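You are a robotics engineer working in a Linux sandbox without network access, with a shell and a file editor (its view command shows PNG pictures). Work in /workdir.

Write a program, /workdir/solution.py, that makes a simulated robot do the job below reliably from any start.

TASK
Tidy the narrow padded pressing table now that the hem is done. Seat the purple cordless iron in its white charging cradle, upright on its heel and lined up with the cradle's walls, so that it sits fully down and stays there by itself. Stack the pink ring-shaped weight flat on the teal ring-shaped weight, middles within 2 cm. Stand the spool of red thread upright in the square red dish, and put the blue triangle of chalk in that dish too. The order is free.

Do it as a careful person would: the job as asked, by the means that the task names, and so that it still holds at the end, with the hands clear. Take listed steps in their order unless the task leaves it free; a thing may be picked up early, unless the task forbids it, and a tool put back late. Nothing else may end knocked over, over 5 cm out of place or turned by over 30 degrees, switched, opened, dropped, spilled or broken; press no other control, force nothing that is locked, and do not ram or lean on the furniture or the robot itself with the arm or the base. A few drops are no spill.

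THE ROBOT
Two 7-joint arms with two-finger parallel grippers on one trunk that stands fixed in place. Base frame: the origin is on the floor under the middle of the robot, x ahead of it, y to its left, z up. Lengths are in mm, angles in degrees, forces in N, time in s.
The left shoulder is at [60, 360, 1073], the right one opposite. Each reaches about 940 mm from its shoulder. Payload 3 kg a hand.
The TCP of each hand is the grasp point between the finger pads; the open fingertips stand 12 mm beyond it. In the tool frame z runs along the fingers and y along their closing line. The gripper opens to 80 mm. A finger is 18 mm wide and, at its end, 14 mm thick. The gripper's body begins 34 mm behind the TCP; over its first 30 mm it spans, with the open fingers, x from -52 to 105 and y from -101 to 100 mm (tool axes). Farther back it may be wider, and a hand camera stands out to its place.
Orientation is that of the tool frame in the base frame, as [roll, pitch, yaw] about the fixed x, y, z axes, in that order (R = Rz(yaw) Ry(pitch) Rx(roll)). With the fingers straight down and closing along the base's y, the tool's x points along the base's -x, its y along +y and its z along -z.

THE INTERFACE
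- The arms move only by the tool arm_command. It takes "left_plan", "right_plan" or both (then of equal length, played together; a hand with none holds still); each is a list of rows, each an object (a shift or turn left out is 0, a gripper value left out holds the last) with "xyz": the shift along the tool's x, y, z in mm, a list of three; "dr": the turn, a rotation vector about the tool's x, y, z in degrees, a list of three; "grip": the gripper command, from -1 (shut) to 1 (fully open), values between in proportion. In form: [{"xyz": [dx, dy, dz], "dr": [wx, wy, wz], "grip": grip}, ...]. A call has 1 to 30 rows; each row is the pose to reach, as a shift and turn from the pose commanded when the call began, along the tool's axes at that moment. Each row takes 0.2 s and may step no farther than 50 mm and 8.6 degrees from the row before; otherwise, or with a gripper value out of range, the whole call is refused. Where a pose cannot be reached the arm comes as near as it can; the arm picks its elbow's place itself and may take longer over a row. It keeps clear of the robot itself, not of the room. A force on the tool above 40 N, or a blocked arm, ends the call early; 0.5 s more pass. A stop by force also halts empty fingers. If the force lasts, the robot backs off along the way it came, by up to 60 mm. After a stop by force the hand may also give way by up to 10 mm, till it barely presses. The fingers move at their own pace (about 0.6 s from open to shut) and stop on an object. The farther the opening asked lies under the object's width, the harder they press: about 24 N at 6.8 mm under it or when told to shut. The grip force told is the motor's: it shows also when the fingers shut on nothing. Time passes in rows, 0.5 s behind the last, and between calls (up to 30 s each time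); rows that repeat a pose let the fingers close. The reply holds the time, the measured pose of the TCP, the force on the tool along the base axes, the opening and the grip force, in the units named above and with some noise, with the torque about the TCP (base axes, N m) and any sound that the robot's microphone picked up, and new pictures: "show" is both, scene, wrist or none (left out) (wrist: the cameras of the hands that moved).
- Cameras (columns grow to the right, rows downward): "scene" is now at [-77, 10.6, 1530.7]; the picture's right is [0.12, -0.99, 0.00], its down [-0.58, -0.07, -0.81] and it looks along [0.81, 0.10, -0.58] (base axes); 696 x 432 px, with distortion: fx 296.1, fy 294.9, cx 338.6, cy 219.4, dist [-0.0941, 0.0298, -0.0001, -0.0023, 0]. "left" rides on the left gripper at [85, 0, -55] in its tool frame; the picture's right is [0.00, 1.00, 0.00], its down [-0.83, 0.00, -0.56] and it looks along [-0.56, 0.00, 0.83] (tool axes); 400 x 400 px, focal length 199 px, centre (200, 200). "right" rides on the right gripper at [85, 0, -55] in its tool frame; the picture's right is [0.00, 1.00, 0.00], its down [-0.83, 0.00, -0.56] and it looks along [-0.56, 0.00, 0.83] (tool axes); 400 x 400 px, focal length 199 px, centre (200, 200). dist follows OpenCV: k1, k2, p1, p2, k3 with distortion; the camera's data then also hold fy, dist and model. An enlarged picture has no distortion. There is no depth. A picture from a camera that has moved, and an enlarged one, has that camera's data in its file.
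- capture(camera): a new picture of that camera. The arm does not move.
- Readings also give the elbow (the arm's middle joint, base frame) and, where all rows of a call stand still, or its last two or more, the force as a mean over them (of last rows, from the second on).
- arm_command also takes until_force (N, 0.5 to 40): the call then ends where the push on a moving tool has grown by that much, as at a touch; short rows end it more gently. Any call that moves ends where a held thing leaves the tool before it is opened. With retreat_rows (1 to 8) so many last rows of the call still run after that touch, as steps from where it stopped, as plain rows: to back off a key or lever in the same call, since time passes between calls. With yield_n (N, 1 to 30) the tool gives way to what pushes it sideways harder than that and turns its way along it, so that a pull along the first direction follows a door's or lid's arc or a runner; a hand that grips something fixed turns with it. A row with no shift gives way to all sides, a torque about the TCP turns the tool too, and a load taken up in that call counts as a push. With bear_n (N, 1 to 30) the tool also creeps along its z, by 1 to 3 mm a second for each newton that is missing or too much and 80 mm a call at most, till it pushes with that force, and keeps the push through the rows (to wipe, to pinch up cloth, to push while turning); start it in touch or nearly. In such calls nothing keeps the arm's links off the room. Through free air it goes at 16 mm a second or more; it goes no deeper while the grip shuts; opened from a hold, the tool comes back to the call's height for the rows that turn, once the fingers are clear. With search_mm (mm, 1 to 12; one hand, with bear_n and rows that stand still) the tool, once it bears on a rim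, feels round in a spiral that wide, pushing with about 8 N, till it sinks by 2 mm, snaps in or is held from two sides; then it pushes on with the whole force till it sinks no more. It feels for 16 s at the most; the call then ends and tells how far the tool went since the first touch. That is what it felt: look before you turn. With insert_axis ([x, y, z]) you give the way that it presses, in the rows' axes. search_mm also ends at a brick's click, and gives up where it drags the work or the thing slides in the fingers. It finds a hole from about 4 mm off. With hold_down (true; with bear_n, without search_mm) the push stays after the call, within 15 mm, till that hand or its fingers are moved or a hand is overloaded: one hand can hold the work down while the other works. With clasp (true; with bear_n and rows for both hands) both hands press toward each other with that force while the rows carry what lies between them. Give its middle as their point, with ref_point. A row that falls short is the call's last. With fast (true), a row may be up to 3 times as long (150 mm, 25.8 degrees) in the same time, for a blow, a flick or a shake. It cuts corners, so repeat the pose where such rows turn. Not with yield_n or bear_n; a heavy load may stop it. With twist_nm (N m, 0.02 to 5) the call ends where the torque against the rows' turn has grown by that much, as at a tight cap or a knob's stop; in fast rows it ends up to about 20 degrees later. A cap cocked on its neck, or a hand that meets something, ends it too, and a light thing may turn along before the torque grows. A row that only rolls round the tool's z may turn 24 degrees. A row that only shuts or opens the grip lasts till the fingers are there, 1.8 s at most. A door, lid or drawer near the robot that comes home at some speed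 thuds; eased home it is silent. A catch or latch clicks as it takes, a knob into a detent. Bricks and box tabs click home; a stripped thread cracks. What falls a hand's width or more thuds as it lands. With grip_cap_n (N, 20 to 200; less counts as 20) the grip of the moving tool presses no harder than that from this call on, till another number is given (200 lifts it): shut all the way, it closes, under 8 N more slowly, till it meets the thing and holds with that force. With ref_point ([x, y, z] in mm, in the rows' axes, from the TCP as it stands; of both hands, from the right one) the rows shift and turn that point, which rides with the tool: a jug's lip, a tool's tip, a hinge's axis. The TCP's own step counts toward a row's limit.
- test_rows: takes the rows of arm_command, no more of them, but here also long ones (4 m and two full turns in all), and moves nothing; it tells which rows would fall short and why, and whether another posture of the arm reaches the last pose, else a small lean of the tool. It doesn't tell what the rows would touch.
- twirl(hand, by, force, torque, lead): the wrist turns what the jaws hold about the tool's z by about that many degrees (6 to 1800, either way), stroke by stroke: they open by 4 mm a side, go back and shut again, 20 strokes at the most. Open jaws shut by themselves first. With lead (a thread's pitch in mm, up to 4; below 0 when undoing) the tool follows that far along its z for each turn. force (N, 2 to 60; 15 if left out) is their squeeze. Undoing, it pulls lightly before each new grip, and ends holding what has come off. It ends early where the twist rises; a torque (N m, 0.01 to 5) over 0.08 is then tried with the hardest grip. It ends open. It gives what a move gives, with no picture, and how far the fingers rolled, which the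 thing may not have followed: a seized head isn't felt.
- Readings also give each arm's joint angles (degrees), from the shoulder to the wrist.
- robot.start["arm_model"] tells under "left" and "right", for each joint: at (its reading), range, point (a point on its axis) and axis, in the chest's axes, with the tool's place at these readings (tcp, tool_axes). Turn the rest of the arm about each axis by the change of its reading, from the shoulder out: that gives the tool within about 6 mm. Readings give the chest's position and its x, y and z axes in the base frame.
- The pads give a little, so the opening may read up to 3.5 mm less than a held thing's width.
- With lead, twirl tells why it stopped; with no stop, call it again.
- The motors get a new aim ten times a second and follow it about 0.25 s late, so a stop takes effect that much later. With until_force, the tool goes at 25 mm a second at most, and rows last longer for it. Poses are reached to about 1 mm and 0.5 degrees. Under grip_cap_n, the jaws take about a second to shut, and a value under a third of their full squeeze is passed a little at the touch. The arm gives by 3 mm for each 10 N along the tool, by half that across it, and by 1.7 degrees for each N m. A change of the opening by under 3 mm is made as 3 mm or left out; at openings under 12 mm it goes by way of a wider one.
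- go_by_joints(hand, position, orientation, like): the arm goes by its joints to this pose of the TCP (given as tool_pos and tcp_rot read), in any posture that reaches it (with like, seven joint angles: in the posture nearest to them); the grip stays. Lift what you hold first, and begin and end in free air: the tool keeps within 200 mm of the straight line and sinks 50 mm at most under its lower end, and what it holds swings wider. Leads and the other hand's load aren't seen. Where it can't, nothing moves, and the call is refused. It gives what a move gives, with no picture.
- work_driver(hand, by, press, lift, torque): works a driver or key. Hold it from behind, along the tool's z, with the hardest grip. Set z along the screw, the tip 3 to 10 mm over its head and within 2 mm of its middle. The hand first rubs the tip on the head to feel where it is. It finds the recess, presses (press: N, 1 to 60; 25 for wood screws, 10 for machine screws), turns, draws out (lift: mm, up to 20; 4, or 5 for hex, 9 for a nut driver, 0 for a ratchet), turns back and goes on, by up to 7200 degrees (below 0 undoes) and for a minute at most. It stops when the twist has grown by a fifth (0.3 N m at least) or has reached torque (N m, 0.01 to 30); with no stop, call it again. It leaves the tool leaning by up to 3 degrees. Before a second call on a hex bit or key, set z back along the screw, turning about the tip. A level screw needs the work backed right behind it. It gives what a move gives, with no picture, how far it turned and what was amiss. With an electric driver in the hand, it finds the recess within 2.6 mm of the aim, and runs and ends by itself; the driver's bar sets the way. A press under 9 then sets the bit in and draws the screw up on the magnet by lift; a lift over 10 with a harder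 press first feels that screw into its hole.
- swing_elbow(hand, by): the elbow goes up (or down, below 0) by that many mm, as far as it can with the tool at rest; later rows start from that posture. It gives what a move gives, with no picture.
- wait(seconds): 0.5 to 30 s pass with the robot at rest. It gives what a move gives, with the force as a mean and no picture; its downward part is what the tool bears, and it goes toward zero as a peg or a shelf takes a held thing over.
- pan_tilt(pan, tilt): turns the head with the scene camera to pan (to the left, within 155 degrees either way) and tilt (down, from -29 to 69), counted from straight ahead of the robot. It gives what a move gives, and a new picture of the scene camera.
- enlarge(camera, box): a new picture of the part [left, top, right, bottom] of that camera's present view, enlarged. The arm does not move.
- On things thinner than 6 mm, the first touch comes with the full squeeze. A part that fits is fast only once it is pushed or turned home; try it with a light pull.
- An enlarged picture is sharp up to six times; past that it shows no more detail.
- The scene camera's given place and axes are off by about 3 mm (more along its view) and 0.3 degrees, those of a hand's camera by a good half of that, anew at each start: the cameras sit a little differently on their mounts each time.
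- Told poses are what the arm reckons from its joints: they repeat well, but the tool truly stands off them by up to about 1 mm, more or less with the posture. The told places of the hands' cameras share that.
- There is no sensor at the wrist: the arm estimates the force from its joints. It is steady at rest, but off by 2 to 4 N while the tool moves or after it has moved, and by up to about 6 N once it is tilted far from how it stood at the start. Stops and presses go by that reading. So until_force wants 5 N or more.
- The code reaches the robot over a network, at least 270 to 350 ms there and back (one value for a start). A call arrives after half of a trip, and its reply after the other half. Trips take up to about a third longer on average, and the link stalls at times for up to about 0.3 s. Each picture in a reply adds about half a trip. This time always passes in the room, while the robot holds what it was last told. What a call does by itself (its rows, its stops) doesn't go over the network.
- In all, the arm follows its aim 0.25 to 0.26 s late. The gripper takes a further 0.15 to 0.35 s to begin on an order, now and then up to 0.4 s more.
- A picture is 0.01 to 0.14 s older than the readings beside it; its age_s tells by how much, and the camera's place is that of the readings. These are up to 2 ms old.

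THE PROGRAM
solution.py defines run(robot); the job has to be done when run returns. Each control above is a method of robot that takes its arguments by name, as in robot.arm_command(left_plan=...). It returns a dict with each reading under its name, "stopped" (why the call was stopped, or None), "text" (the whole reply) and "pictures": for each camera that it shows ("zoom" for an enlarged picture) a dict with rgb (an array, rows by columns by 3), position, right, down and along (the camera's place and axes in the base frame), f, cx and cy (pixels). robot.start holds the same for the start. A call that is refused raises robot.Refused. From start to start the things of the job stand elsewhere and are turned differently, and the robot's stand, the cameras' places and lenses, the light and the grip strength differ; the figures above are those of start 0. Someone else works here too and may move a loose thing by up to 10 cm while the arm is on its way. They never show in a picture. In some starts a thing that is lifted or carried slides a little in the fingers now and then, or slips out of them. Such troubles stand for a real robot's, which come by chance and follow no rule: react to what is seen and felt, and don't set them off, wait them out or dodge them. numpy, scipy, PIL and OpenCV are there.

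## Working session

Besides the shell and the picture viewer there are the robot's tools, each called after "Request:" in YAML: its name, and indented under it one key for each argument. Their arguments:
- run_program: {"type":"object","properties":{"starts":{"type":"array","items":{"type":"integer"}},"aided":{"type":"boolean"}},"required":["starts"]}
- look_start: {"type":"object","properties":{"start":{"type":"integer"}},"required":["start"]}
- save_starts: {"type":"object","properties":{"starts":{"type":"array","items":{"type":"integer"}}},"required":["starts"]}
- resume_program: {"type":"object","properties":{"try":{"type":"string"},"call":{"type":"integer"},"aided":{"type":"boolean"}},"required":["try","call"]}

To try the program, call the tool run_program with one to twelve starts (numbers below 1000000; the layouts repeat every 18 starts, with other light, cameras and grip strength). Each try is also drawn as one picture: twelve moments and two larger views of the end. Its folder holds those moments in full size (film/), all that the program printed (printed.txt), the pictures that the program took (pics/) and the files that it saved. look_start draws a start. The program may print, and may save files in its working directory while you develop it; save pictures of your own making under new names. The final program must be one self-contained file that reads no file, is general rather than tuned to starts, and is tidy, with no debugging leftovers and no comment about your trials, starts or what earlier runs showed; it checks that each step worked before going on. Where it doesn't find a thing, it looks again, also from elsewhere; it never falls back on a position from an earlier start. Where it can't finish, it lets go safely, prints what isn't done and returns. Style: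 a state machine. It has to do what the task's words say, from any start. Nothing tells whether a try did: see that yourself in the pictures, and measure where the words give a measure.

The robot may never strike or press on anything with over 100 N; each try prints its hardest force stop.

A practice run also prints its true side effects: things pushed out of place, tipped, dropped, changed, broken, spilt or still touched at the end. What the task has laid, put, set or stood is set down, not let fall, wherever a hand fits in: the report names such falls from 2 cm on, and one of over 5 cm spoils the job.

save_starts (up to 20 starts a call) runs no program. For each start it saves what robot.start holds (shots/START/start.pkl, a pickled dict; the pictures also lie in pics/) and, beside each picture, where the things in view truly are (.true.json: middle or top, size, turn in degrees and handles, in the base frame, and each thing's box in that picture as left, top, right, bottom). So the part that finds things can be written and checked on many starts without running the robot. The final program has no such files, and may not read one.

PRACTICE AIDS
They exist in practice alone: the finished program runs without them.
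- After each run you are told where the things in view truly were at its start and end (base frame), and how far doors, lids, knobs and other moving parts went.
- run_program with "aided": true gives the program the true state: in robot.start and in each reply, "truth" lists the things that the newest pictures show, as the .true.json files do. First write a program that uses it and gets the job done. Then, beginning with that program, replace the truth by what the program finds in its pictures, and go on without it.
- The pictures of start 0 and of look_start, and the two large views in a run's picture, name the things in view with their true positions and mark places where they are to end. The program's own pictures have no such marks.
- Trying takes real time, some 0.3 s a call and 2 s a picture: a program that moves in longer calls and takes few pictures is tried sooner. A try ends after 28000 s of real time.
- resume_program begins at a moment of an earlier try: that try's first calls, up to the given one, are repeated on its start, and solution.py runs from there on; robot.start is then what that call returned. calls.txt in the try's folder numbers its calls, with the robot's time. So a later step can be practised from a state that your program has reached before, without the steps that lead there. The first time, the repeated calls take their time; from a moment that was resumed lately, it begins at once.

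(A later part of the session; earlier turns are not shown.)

View /tmp/o2.png

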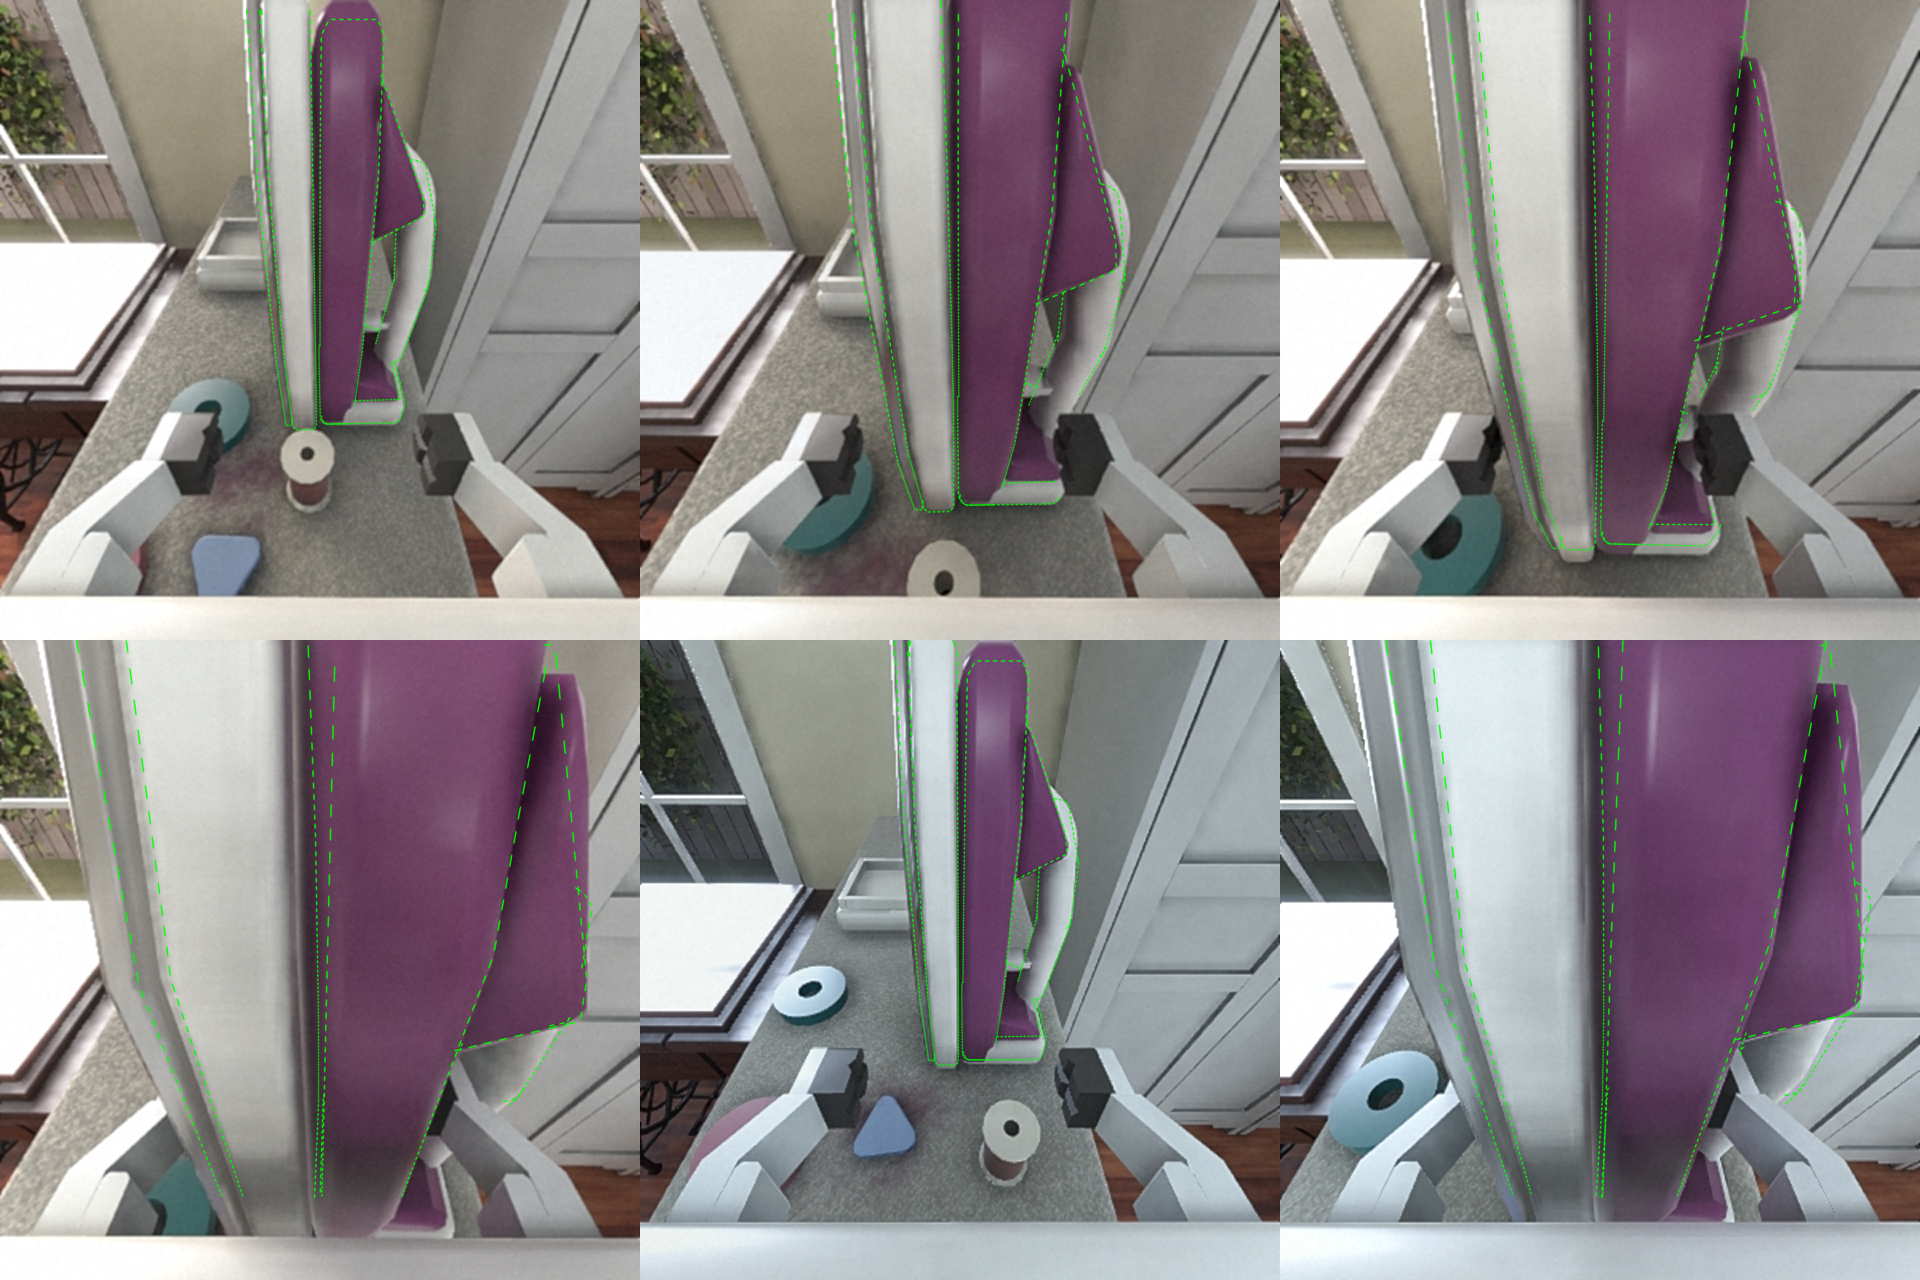

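```bash
cd /workdir/dev; cat build.sh; cat src/a_geom.py; cat iron.json
```

```text
#!/bin/bash
# build.sh truth|spy|final
cd /workdir
cat dev/src/[a-z]_*.py > dev/main.py
cp dev/main.py solution.py
if [ "$1" != final ]; then
cat dev/wrap.py >> solution.py
[ "$1" = truth ] && echo "USE_TRUTH=True" >> solution.py || echo "USE_TRUTH=False" >> solution.py
echo "STATES='survey sight_cradle approach reach grip carry lower release inspect recover finish'.split()" >> solution.py
fi
python3 -c "import ast;ast.parse(open('/workdir/solution.py').read())" && wc -l solution.py
from dataclasses import dataclass, field

import cv2
import numpy as np
from scipy.ndimage import gaussian_filter1d
from scipy.spatial import ConvexHull
from scipy.spatial.transform import Rotation

TABLE = 897.0                               # height of the table's top
ZONE = ((190.0, 1010.0), (-330.0, 310.0))   # x and y range in which things are looked for
X, Y, Z = np.eye(3)


# ------------------------------------------------------------------ poses (4 x 4, mm, degrees)

def shift(vector):
    out = np.eye(4)
    out[:3, 3] = vector
    return out


def turn(vector):
    out = np.eye(4)
    out[:3, :3] = Rotation.from_rotvec(vector, degrees=True).as_matrix()
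    return out


def placed(x, y, z, yaw=0.0):
    return shift((x, y, z)) @ turn(Z * yaw)


def inverse(pose):
    return np.linalg.inv(pose)


def moved(pose, points):
    return np.asarray(points, float) @ pose[:3, :3].T + pose[:3, 3]


def rotvec(pose):
    return Rotation.from_matrix(pose[:3, :3]).as_rotvec(degrees=True)


def heading(vector):
    return np.degrees(np.arctan2(vector[1], vector[0]))


def yaw_of(pose):
    return heading(pose[:3, 0])


def wrapped(angle, period=360.0):
    return (angle + period / 2) % period - period / 2


def norm(vector):
    return float(np.linalg.norm(vector))


def apart(a, b):
    """Level distance between two poses."""
    return norm(a[:2, 3] - b[:2, 3])


# ------------------------------------------------------------------ shapes

def circle(radius, count=28):
    angles = np.linspace(0, 2 * np.pi, count, endpoint=False)
    return radius * np.column_stack([np.cos(angles), np.sin(angles)])


def rounded(corners, radius):
    points = (np.asarray(corners, float)[:, None] + circle(radius, 12)).reshape(-1, 2)
    return points[ConvexHull(points).vertices]


def oblong(x, y, radius=0.0):
    corners = np.array([(1, 1), (-1, 1), (-1, -1), (1, -1)]) * (x / 2 - radius, y / 2 - radius)
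    return rounded(corners, radius) if radius else corners


def level(outline, *heights):
    return np.array([(x, y, z) for z in heights for x, y in outline], float)


def mirrored(points):
    return np.vstack([points, np.array(points) * (1, -1, 1)])


def layer(x0, x1, half_outline):
    return mirrored([(x, y, z) for x in (x0, x1) for y, z in half_outline])


def along_line(a, b, spacing=3.0):
    """Points on a segment, each with the piece of the segment that it stands for."""
    count = max(1, round(norm(b - a) / spacing))
    return [np.r_[a + (b - a) * (k + 0.5) / count, (b - a) / count] for k in range(count)]


class Solid:
    """A convex piece of a thing. With a wall it is hollow and open at its top; a smooth one shows no creases."""

    def __init__(self, points, wall=0.0, smooth=False):
        hull = ConvexHull(points)
        self.planes = np.unique(hull.equations.round(4), axis=0)
        self.wall = wall
        edges = []
        for i, neighbours in enumerate(hull.neighbors):
            for k, j in enumerate(neighbours):
                n1, n2 = hull.equations[i, :3], hull.equations[j, :3]
                if j > i and n1 @ n2 < 0.9999:
                    a, b = hull.points[np.delete(hull.simplices[i], k)]
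                    crease = not smooth and n1 @ n2 < 0.5
                    edges += [np.r_[piece, n1, n2, crease] for piece in along_line(a, b)]
        self.edges = np.array(edges)

    def contour(self, eye):
        rays = eye - self.edges[:, :3]
        front1 = (rays * self.edges[:, 6:9]).sum(1) > 0
        front2 = (rays * self.edges[:, 9:12]).sum(1) > 0
        return self.edges[(front1 != front2) | (front1 & (self.edges[:, 12] > 0)), :6]

    def hides(self, points, eye, grown):
        start = points @ self.planes[:, :3].T + self.planes[:, 3] - grown
        slope = (eye - points) @ self.planes[:, :3].T
        cross = -start / np.where(np.abs(slope) < 1e-9, 1e-9, slope)
        enters = np.where(slope < 0, cross, 0.0).max(1).clip(0)
        leaves = np.where(slope >= 0, cross, 1.0)
        hidden = enters < leaves.min(1).clip(None, 1)
        if self.wall:
            hidden &= (enters > 0) | (self.planes[leaves.argmin(1), 2] < 0.99)
        return hidden

    def distance(self, points):
        gaps = points @ self.planes[:, :3].T + self.planes[:, 3]
        if not self.wall:
            return gaps.max(1)
        sides = gaps[:, np.abs(self.planes[:, 2]) < 0.1].max(1)
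        return np.maximum(gaps.max(1), -sides - self.wall)


@dataclass
class Shape:
    """What a thing looks like. Its origin is the middle of its foot."""
    solids: list
    period: float = 0.0                        # turn after which it looks the same; 0 if round
    top: float = 0.0                           # height of its flat top
    rims: list = field(default_factory=list)   # outlines on that top
    colour: str = None
    skin: np.ndarray = None                    # points on the surface that have this colour
    core: list = field(default_factory=list)   # (height, radius) of level discs that look so coloured
    rest: np.ndarray = field(default_factory=lambda: np.eye(4))   # how it lies on a level support

    def __post_init__(self):
        loops = [level(rim, self.top) for rim in self.rims[1:]]
        self.points = np.vstack([solid.edges[::3, :3] for solid in self.solids])
        self.marks = np.array([piece for loop in loops for a, b in zip(loop, np.roll(loop, 1, 0))
                               for piece in along_line(a, b)]).reshape(-1, 6)


def ring_shape(colour):
    return Shape([Solid(level(circle(32), 0, 14))], 0, 14, [circle(32), circle(11, 16)], colour,
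                 np.vstack([level(circle(32), 4, 10), level(circle(22, 14), 14)]), [(12, 30)])


def iron_shape():
    def bar(*sections):
        return np.vstack([level(circle(11.5, 12) + (x, 0), z) for x, z in sections])

    slab = [(35, 3), (38.5, 91), (26, 185), (2, 243)]
    solids = [layer(-49, -45, [(40, 11), (44, 88), (29.5, 189), (1, 250)]),
              layer(-41.5, -23.5, [(37, 3), (41, 90), (28, 187), (2, 246)]),
              layer(-22, 5.5, slab),
              mirrored([(x, 19, z) for x, z in ((5, 157), (31, 171), (5, 220))]),
              mirrored([(5, 32, 33), (38, 30, 33), (5, 28, 60), (30, 20, 55)]),
              level(oblong(64, 70, 6) + (12, 0), 0, 32),
              bar((31, 50), (36, 120)), bar((36, 120), (25, 178))]
    heights = np.arange(40, 230, 10)
    side = np.interp(heights, *np.array(slab).T[::-1])
    skin = mirrored([(x, y, z) for x in (-15, -3) for y, z in zip(side, heights)])
    return Shape([Solid(points, smooth=True) for points in solids], 360, colour='purple', skin=skin,
                 core=[(z, 14) for z in (10, 50, 100, 150, 200, 235)])


def hand_solids(opening):
    """The fingers and the palm in the tool frame."""
    pad = [(x, y, z) for x in (-9, 9) for y in (0, 14) for z in (-8, 12)]
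    root = [(x, y, z) for x in (-10.5, 10.5) for y, z in ((2, -6), (14, -6), (26.5, -21), (26.5, -34), (10, -34))]
    pieces = [(np.array(piece) + Y * opening / 2) * (1, side, 1) for piece in (pad, root) for side in (1, -1)]
    return [Solid(points) for points in pieces + [np.vstack([level(oblong(40, 204), -34), level(oblong(64, 204), -75)])]]


TRIANGLE = rounded([(0, 14.7), (-12.73, -7.35), (12.73, -7.35)], 8)
SHAPES = {
    'iron': iron_shape(),
    'cradle': Shape([Solid(level(oblong(130, 120, 8), 0, 30), smooth=True),
                     Solid(level(oblong(116, 108), 30, 44), wall=8)],
                    180, 44, [oblong(116, 108), oblong(100, 92)]),
    'dish': Shape([Solid(level(oblong(90, 90, 6), 0, 25), wall=3)], 90, 25,
                  [oblong(90, 90, 6), oblong(84, 84, 4)], 'red', level(oblong(87, 87, 12), 25), [(18, 44)]),
    'chalk': Shape([Solid(level(TRIANGLE, 0, 8), smooth=True)], 120, 8, [TRIANGLE], 'blue',
                   level(np.vstack([TRIANGLE * 0.7, TRIANGLE[::3] * 0.3]), 8), [(6, 16)]),
    'spool': Shape([Solid(level(circle(15.5, 16), 49, 52)), Solid(level(circle(13.3, 24), 3, 49), smooth=True),
                    Solid(level(circle(15.5, 16), 0, 3))], 0, 52, [circle(15.5, 16), circle(4.5, 10)], 'red',
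                   level(circle(13.3, 16), 12, 22, 32), [(12, 12), (28, 12)]),
    'pink ring': ring_shape('pink'),
    'teal ring': ring_shape('teal'),
}
COLOURS = {   # hue, its half range, and the least saturation
    'purple': (310, 20, 0.20), 'pink': (338, 18, 0.10), 'red': (1, 14, 0.24),
    'teal': (186, 22, 0.14), 'blue': (218, 18, 0.12)}


{"sole": [-48.5, -44.0, 39.0, 11, 43.0, 86.0, 28.0, 186.0, 248.0], "skirt": [-44, -25.25, 2.0, 37.25, 1.0, 42.0, 89, 29.0, 186.5, 245.5], "slab": [-21.0, 3.5, 3.0, 35, 5, 39.25, 89.0, 25.75, 189.25, 239.25], "pillar": [5.0, 18.0, 154.25, 29.25, 18.5, 169.0, 27.0, 16.0, 178, 2.75, 9.5, 222.5], "rear": [3, 32.5, 33, 37.5, 32.0, 33, 3, 26, 62, 30, 20, 52], "heel": [-22.0, 42.75, 35, 1.0, 30.0, 4], "handle": [31.5, 50, 37.0, 116.0, 32.0, 157.0, 19.5, 187.0, 11.0]}
```

```bash
cd /workdir/dev; cat src/b_see.py src/c_arm.py
```

```text
# ------------------------------------------------------------------ seeing

def sampled(image, pixels):
    pixels = np.atleast_3d(pixels).astype(np.float32) - 0.5
    return cv2.remap(image, pixels[..., 0], pixels[..., 1], cv2.INTER_LINEAR)


def edge_field(rgb, blur=0.8):
    """For each pixel (cos 2a, sin 2a) of the edge's normal; 1 long on a clear edge, 0 off it."""
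    red, green, blue = cv2.split(cv2.GaussianBlur(rgb, (0, 0), blur))
    layers = cv2.merge([(red + green + blue) / 3, red - green, blue - green])
    gx, gy = cv2.Scharr(layers, -1, 1, 0) / 32, cv2.Scharr(layers, -1, 0, 1) / 32
    strongest = cv2.dilate((gx * gx + gy * gy).sum(2), np.ones((5, 5)))
    floor = (0.02 * cv2.blur(layers[..., 0], (9, 9)) + 0.5) ** 2
    return np.dstack([(gx * gx - gy * gy).sum(2), 2 * (gx * gy).sum(2)]) / (strongest + floor)[..., None]


def doubled(normals):
    return np.column_stack([normals[:, 0] ** 2 - normals[:, 1] ** 2, 2 * normals[:, 0] * normals[:, 1]])


@dataclass
class Match:
    pose: np.ndarray
    edges: float = 0.0     # share of the visible contour that lies on edges
    colour: float = 0.0    # share of the visible skin that has the right colour
    visible: float = 0.0   # share of the contour that is in view

    @property
    def score(self):
        return self.edges * min(1.0, self.colour / 0.3) * min(1.0, self.visible / 0.2)


class View:
    """One picture, in which shapes are searched and fitted. Screens are (pose, solids) that may hide them."""

    def __init__(self, picture, screens=()):
        self.picture = picture
        self.screens = list(screens)
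        self.eye = np.array(picture['position'], float)
        self.axes = np.array([picture[key] for key in ('right', 'down', 'along')], float)
        rgb = picture['rgb'].astype(np.float32)
        high, low = rgb.max(2), rgb.min(2)
        grey = rgb[(high - low < 0.2 * high) & (high > 50) & (high < 235)]
        white = grey.mean(0) if len(grey) > 500 else np.ones(3, np.float32)
        self.rgb = rgb * (white.mean() / white)
        self.size = np.array(rgb.shape[1::-1])
        self.hsv = cv2.cvtColor(cv2.GaussianBlur(self.rgb, (0, 0), 0.8) / 255, cv2.COLOR_RGB2HSV)
        self.edges = edge_field(self.rgb)
        self.tints = {}

    def pixels(self, points):
        x, y, z = np.moveaxis((points - self.eye) @ self.axes.T, -1, 0)
        x, y = x / z.clip(1), y / z.clip(1)
        if 'dist' in self.picture:
            r2 = (x * x + y * y).clip(0, 2)
            gain = 1 + self.picture['dist'][0] * r2 + self.picture['dist'][1] * r2 * r2
            x, y = x * gain, y * gain
        return np.stack([x, y], -1) * self.picture['f'] + (self.picture['cx'], self.picture['cy'])

    def tint(self, colour):
        if colour not in self.tints:
            hue, span, least = COLOURS[colour]
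            near = ((span - np.abs(wrapped(self.hsv[..., 0] - hue))) / 6 + 0.5).clip(0, 1)
            self.tints[colour] = near * ((self.hsv[..., 1] - least) / 0.08 + 0.5).clip(0, 1)
        return self.tints[colour]

    def unhidden(self, points, screens, grown):
        pixels = self.pixels(points)
        shown = ((pixels > 2) & (pixels < self.size - 2)).all(1)
        for pose, solids in self.screens + screens:
            local, eye = moved(inverse(pose), points), moved(inverse(pose), self.eye)
            for solid in solids:
                shown &= ~solid.hides(local, eye, grown)
        return shown

    def facing(self, shape, pose, points):
        """Which of a shape's own points it does not hide itself."""
        eye = moved(inverse(pose), self.eye)
        return ~np.any([solid.hides(points, eye, -0.6) for solid in shape.solids], 0)

    def contour(self, shape, pose, screens):
        """The visible contour: points, their normals and lengths in the picture, and its share of all."""
        eye = moved(inverse(pose), self.eye)
        pieces = np.vstack([solid.contour(eye) for solid in shape.solids] + [shape.marks])
        pieces = pieces[self.facing(shape, pose, pieces[:, :3])]
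        points, steps = moved(pose, pieces[:, :3]), pieces[:, 3:] @ pose[:3, :3].T
        shown = self.unhidden(points, screens, 1.0)
        points, steps = points[shown], steps[shown]
        tangents = self.pixels(points + steps / 2) - self.pixels(points - steps / 2)
        lengths = np.linalg.norm(tangents, axis=1) + 1e-6
        return points, tangents[:, ::-1] * (1, -1) / lengths[:, None], lengths, shown.mean()

    def profiles(self, points, normals, offsets):
        """How much of an edge like the expected one lies at these offsets across the contour."""
        pixels = self.pixels(points)[:, None] + normals[:, None] * offsets[:, None]
        return (sampled(self.edges, pixels) * doubled(normals)[:, None]).sum(2).clip(-0.2)

    def nudge(self, shape, pose, screens, freedom, step):
        """The best pose on a grid of 9 steps along each freedom (a shift and a turn about the origin)."""
        points, normals, lengths, _ = self.contour(shape, pose, screens)
        if len(points) < 8:
            return pose, 0.0
        flows = freedom[:, None, :3] + np.cross(np.radians(freedom[:, None, 3:]), points - pose[:3, 3])
        rates = ((self.pixels(points + flows * 0.1) - self.pixels(points)) * normals).sum(2) * 10 * step
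        grid = np.stack(np.meshgrid(*[np.arange(-4, 5)] * len(freedom)), -1).reshape(-1, len(freedom))
        reach = int(min(4 * np.abs(rates).sum(0).max() + 2, 150))
        profiles = self.profiles(points, normals, np.arange(-4 * reach, 4 * reach + 1) / 4)
        profiles = gaussian_filter1d(profiles, max(1.0, 2 * np.abs(rates).max(0).mean()), axis=1)
        index = np.rint(grid @ rates * 4 + 4 * reach).astype(int).clip(0, 8 * reach)
        scores = profiles[np.arange(len(points)), index] @ lengths / lengths.sum()
        best = np.argmax(scores - 2e-4 * (grid ** 2).sum(1))
        twist = grid[best] @ freedom * step
        return shift(pose[:3, 3] + twist[:3]) @ turn(twist[3:]) @ shift(-pose[:3, 3]) @ pose, scores[best]

    def judge(self, shape, pose, screens):
        points, normals, lengths, visible = self.contour(shape, pose, screens)
        if len(points) < 8:
            return Match(pose)
        slack = max(0.7, 0.7 * self.picture['f'] / norm(pose[:3, 3] - self.eye))
        on_edge = self.profiles(points, normals, np.linspace(-slack, slack, 7)).max(1).clip(0)
        colour = 1.0
        if shape.colour:
            skin = moved(pose, shape.skin[self.facing(shape, pose, shape.skin)])
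            skin = skin[self.unhidden(skin, screens, 1.0)]
            colour = 0.0 if len(skin) < 3 else sampled(self.tint(shape.colour), self.pixels(skin)[None]).mean()
        return Match(pose, on_edge @ lengths / lengths.sum(), colour, visible)

    def fit(self, shape, guesses, screens, freedom=None, steps=(2.0, 0.8, 0.3, 0.12)):
        if freedom is None:
            freedom = np.eye(6)[[0, 1, 5] if shape.period else [0, 1]]
        rough = sorted((self.nudge(shape, guess, screens, freedom, steps[0]) for guess in guesses),
                       key=lambda result: -result[1])
        matches = []
        for pose, _ in rough[:3]:
            for step in steps[1:]:
                pose, _ = self.nudge(shape, pose, screens, freedom, step)
            matches.append(self.judge(shape, pose, screens))
        return max(matches, key=lambda match: match.edges)

    def candidates(self, shape, zone, count=4, cell=2.0):
        """Places on the table where the picture, laid flat, answers best to the shape's colour and rims."""
        xs, ys = (np.arange(low - 70, high + 70, cell) for low, high in zone)
        plan = np.dstack(np.meshgrid(xs, ys))

        def flat(image, height):
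            return sampled(image, self.pixels(np.dstack([plan, np.full(plan.shape[:2], TABLE + height)])))

        offsets = np.dstack(np.meshgrid(*[np.arange(-70, 71, cell)] * 2))
        radii = np.linalg.norm(offsets, axis=2)
        score = np.zeros(plan.shape[:2], np.float32)
        for height, radius in shape.core:
            disc, band = radii < radius, (radii > radius + 8) & (radii < radius + 22)
            kernel = (disc / disc.sum() - band / band.sum()) / len(shape.core)
            score += cv2.filter2D(flat(self.tint(shape.colour), height), -1, kernel)
        if shape.rims:
            cosines, sines = cv2.split(cv2.GaussianBlur(edge_field(flat(self.rgb, shape.top), 0.6), (0, 0), 0.7))
            answers = []
            for yaw in np.arange(0, shape.period or 1, 6):
                loops = [moved(turn(Z * yaw), level(rim, 0)) for rim in shape.rims]
                pieces = np.array([piece for loop in loops for a, b in zip(loop, np.roll(loop, 1, 0))
                                   for piece in along_line(a, b, cell)])
                pieces = pieces[np.abs(pieces[:, :2]).max(1) < 70]
                weights = -doubled(pieces[:, 3:5] / np.linalg.norm(pieces[:, 3:5], axis=1)[:, None]) / len(pieces)
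                kernels = np.zeros(radii.shape + (2,), np.float32)
                columns, rows = np.rint((pieces[:, :2] + 70) / cell).astype(int).T
                np.add.at(kernels, (rows, columns), weights)
                answers.append(cv2.filter2D(cosines, -1, kernels[..., 0]) + cv2.filter2D(sines, -1, kernels[..., 1]))
            score += 1.5 * np.max(answers, 0)
        score[(plan < np.array(zone)[:, 0]).any(2) | (plan > np.array(zone)[:, 1]).any(2)] = -1
        places = []
        for _ in range(count):
            place = plan[np.unravel_index(score.argmax(), score.shape)]
            score[np.linalg.norm(plan - place, axis=2) < 20] = -1
            places.append(place)
        return places

    def search(self, shape, zone, screens, yaws=None):
        if yaws is None:
            yaws = np.arange(0, shape.period or 1, 15)
        return [self.fit(shape, [placed(x, y, TABLE, yaw) @ shape.rest for yaw in yaws], screens)
                for x, y in self.candidates(shape, zone)]


# ------------------------------------------------------------------ arms

DOWN = turn(Y * 180)   # fingers down, closing along the base's y, the camera on the robot's side
POSTURES = {'down': (6, -30, 3, 130, 0, 80, 8), 'level': (45, 0, 0, 140, -130, 56, -30)}   # of the right arm


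class Trouble(Exception):
    """A step cannot go on as planned."""


def pointing(yaw, pitch):
    """The tool pointing along a heading, dipped by pitch, with its camera on top."""
    return turn(Z * yaw) @ turn(Y * (90 + pitch)) @ turn(Z * 180)


def backed(tool, distance):
    return tool @ shift(-Z * distance)


def between(a, b, share):
    delta = inverse(a) @ b
    return a @ shift(delta[:3, 3] * share) @ turn(rotvec(delta) * share)


def enlarged(robot, camera, picture, zone, screens=()):
    """A sharper view of a zone of the table, cut from what the camera sees in this picture."""
    view = View(picture)
    corners = np.array([(x, y, TABLE + z) for x in zone[0] for y in zone[1] for z in (0, 60)])
    pixels = view.pixels(corners).clip(0, view.size)
    box = np.r_[pixels.min(0), pixels.max(0)].round().astype(int)
    if (box[2:] - box[:2]).min() < 16:
        return View(picture, screens)
    return View(robot.enlarge(camera=camera, box=box.tolist())['pictures']['zoom'], screens)


class Arm:
    def __init__(self, robot, side, readings):
        self.robot, self.side, self.readings = robot, side, readings
        self.sign = 1 if side == 'left' else -1
        self.shoulder = shift((60, 360 * self.sign, 1073))
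        self.home = shift((430, 360 * self.sign, 1250)) @ DOWN

    @property
    def tool(self):
        pose = shift(self.readings[self.side + '_tool_pos'])
        pose[:3, :3] = Rotation.from_euler('xyz', self.readings[self.side + '_tcp_rot'], degrees=True).as_matrix()
        return pose

    @property
    def width(self):
        return self.readings[self.side + '_gripper_width']

    @property
    def is_level(self):
        return self.tool[2, 0] > 0.7

    def play(self, rows, **options):
        self.readings.update(self.robot.arm_command(**{self.side + '_plan': rows}, **options))
        return self.readings['stopped']

    def rows(self, goal, shares):
        delta = inverse(self.tool) @ goal
        return [{'xyz': (delta[:3, 3] * share).tolist(), 'dr': (rotvec(delta) * share).tolist()} for share in shares]

    def check_arrival(self, goal):
        miss = inverse(self.tool) @ goal
        if self.readings['stopped'] or norm(miss[:3, 3]) > 5 or norm(rotvec(miss)) > 3:
            raise Trouble(f'the {self.side} hand fell short: {self.readings["stopped"] or "out of reach"}')

    def move(self, goal, step=45.0):
        """Goes straight to a pose through free air, starting and ending gently."""
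        delta = inverse(self.tool) @ goal
        count = int(np.ceil(np.pi / 2 * max(norm(delta[:3, 3]) / step, norm(rotvec(delta)) / 8, 0.5)))
        if count > 30:
            self.move(between(self.tool, goal, 0.5), step)
            return self.move(goal, step)
        self.play(self.rows(goal, (1 - np.cos(np.pi * np.arange(1, count + 1) / count)) / 2))
        return self.check_arrival(goal)

    def feel(self, goal, force=6.0):
        """Goes slowly towards a pose; tells whether something stopped the hand."""
        count = int(np.clip(np.ceil(norm(goal[:3, 3] - self.tool[:3, 3]) / 4), 1, 30))
        return bool(self.play(self.rows(goal, np.arange(1, count + 1) / count), until_force=force))

    def swing(self, goal, posture):
        """Changes between the fingers-down and the level posture."""
        joints = np.array(POSTURES[posture]) * np.where(np.arange(7) % 2, 1, -self.sign)
        angles = Rotation.from_matrix(goal[:3, :3]).as_euler('xyz', degrees=True)
        self.readings.update(self.robot.go_by_joints(
            hand=self.side, position=goal[:3, 3].tolist(), orientation=angles.tolist(), like=joints.tolist()))
        self.check_arrival(goal)

    def grip(self, opening):
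        self.play([{'grip': float(np.clip(opening / 40 - 1, -1, 1))}] * 3)

    def park(self):
        tool = self.tool
        if self.is_level:
            self.move(shift((min(0, 430 - tool[0, 3]), 0, 1200 - tool[2, 3])) @ tool)
            self.swing(self.home, 'down')
        elif norm(tool[:3, 3] - self.home[:3, 3]) > 10:
            if tool[2, 3] < TABLE + 100:
                self.move(shift(Z * (TABLE + 110 - tool[2, 3])) @ tool)
            self.move(self.home)

    def view(self, zone=None):
        picture = self.robot.capture(camera=self.side)['pictures'][self.side]
        screens = [(self.tool, hand_solids(self.width))]
        return enlarged(self.robot, self.side, picture, zone, screens) if zone else View(picture, screens)
```

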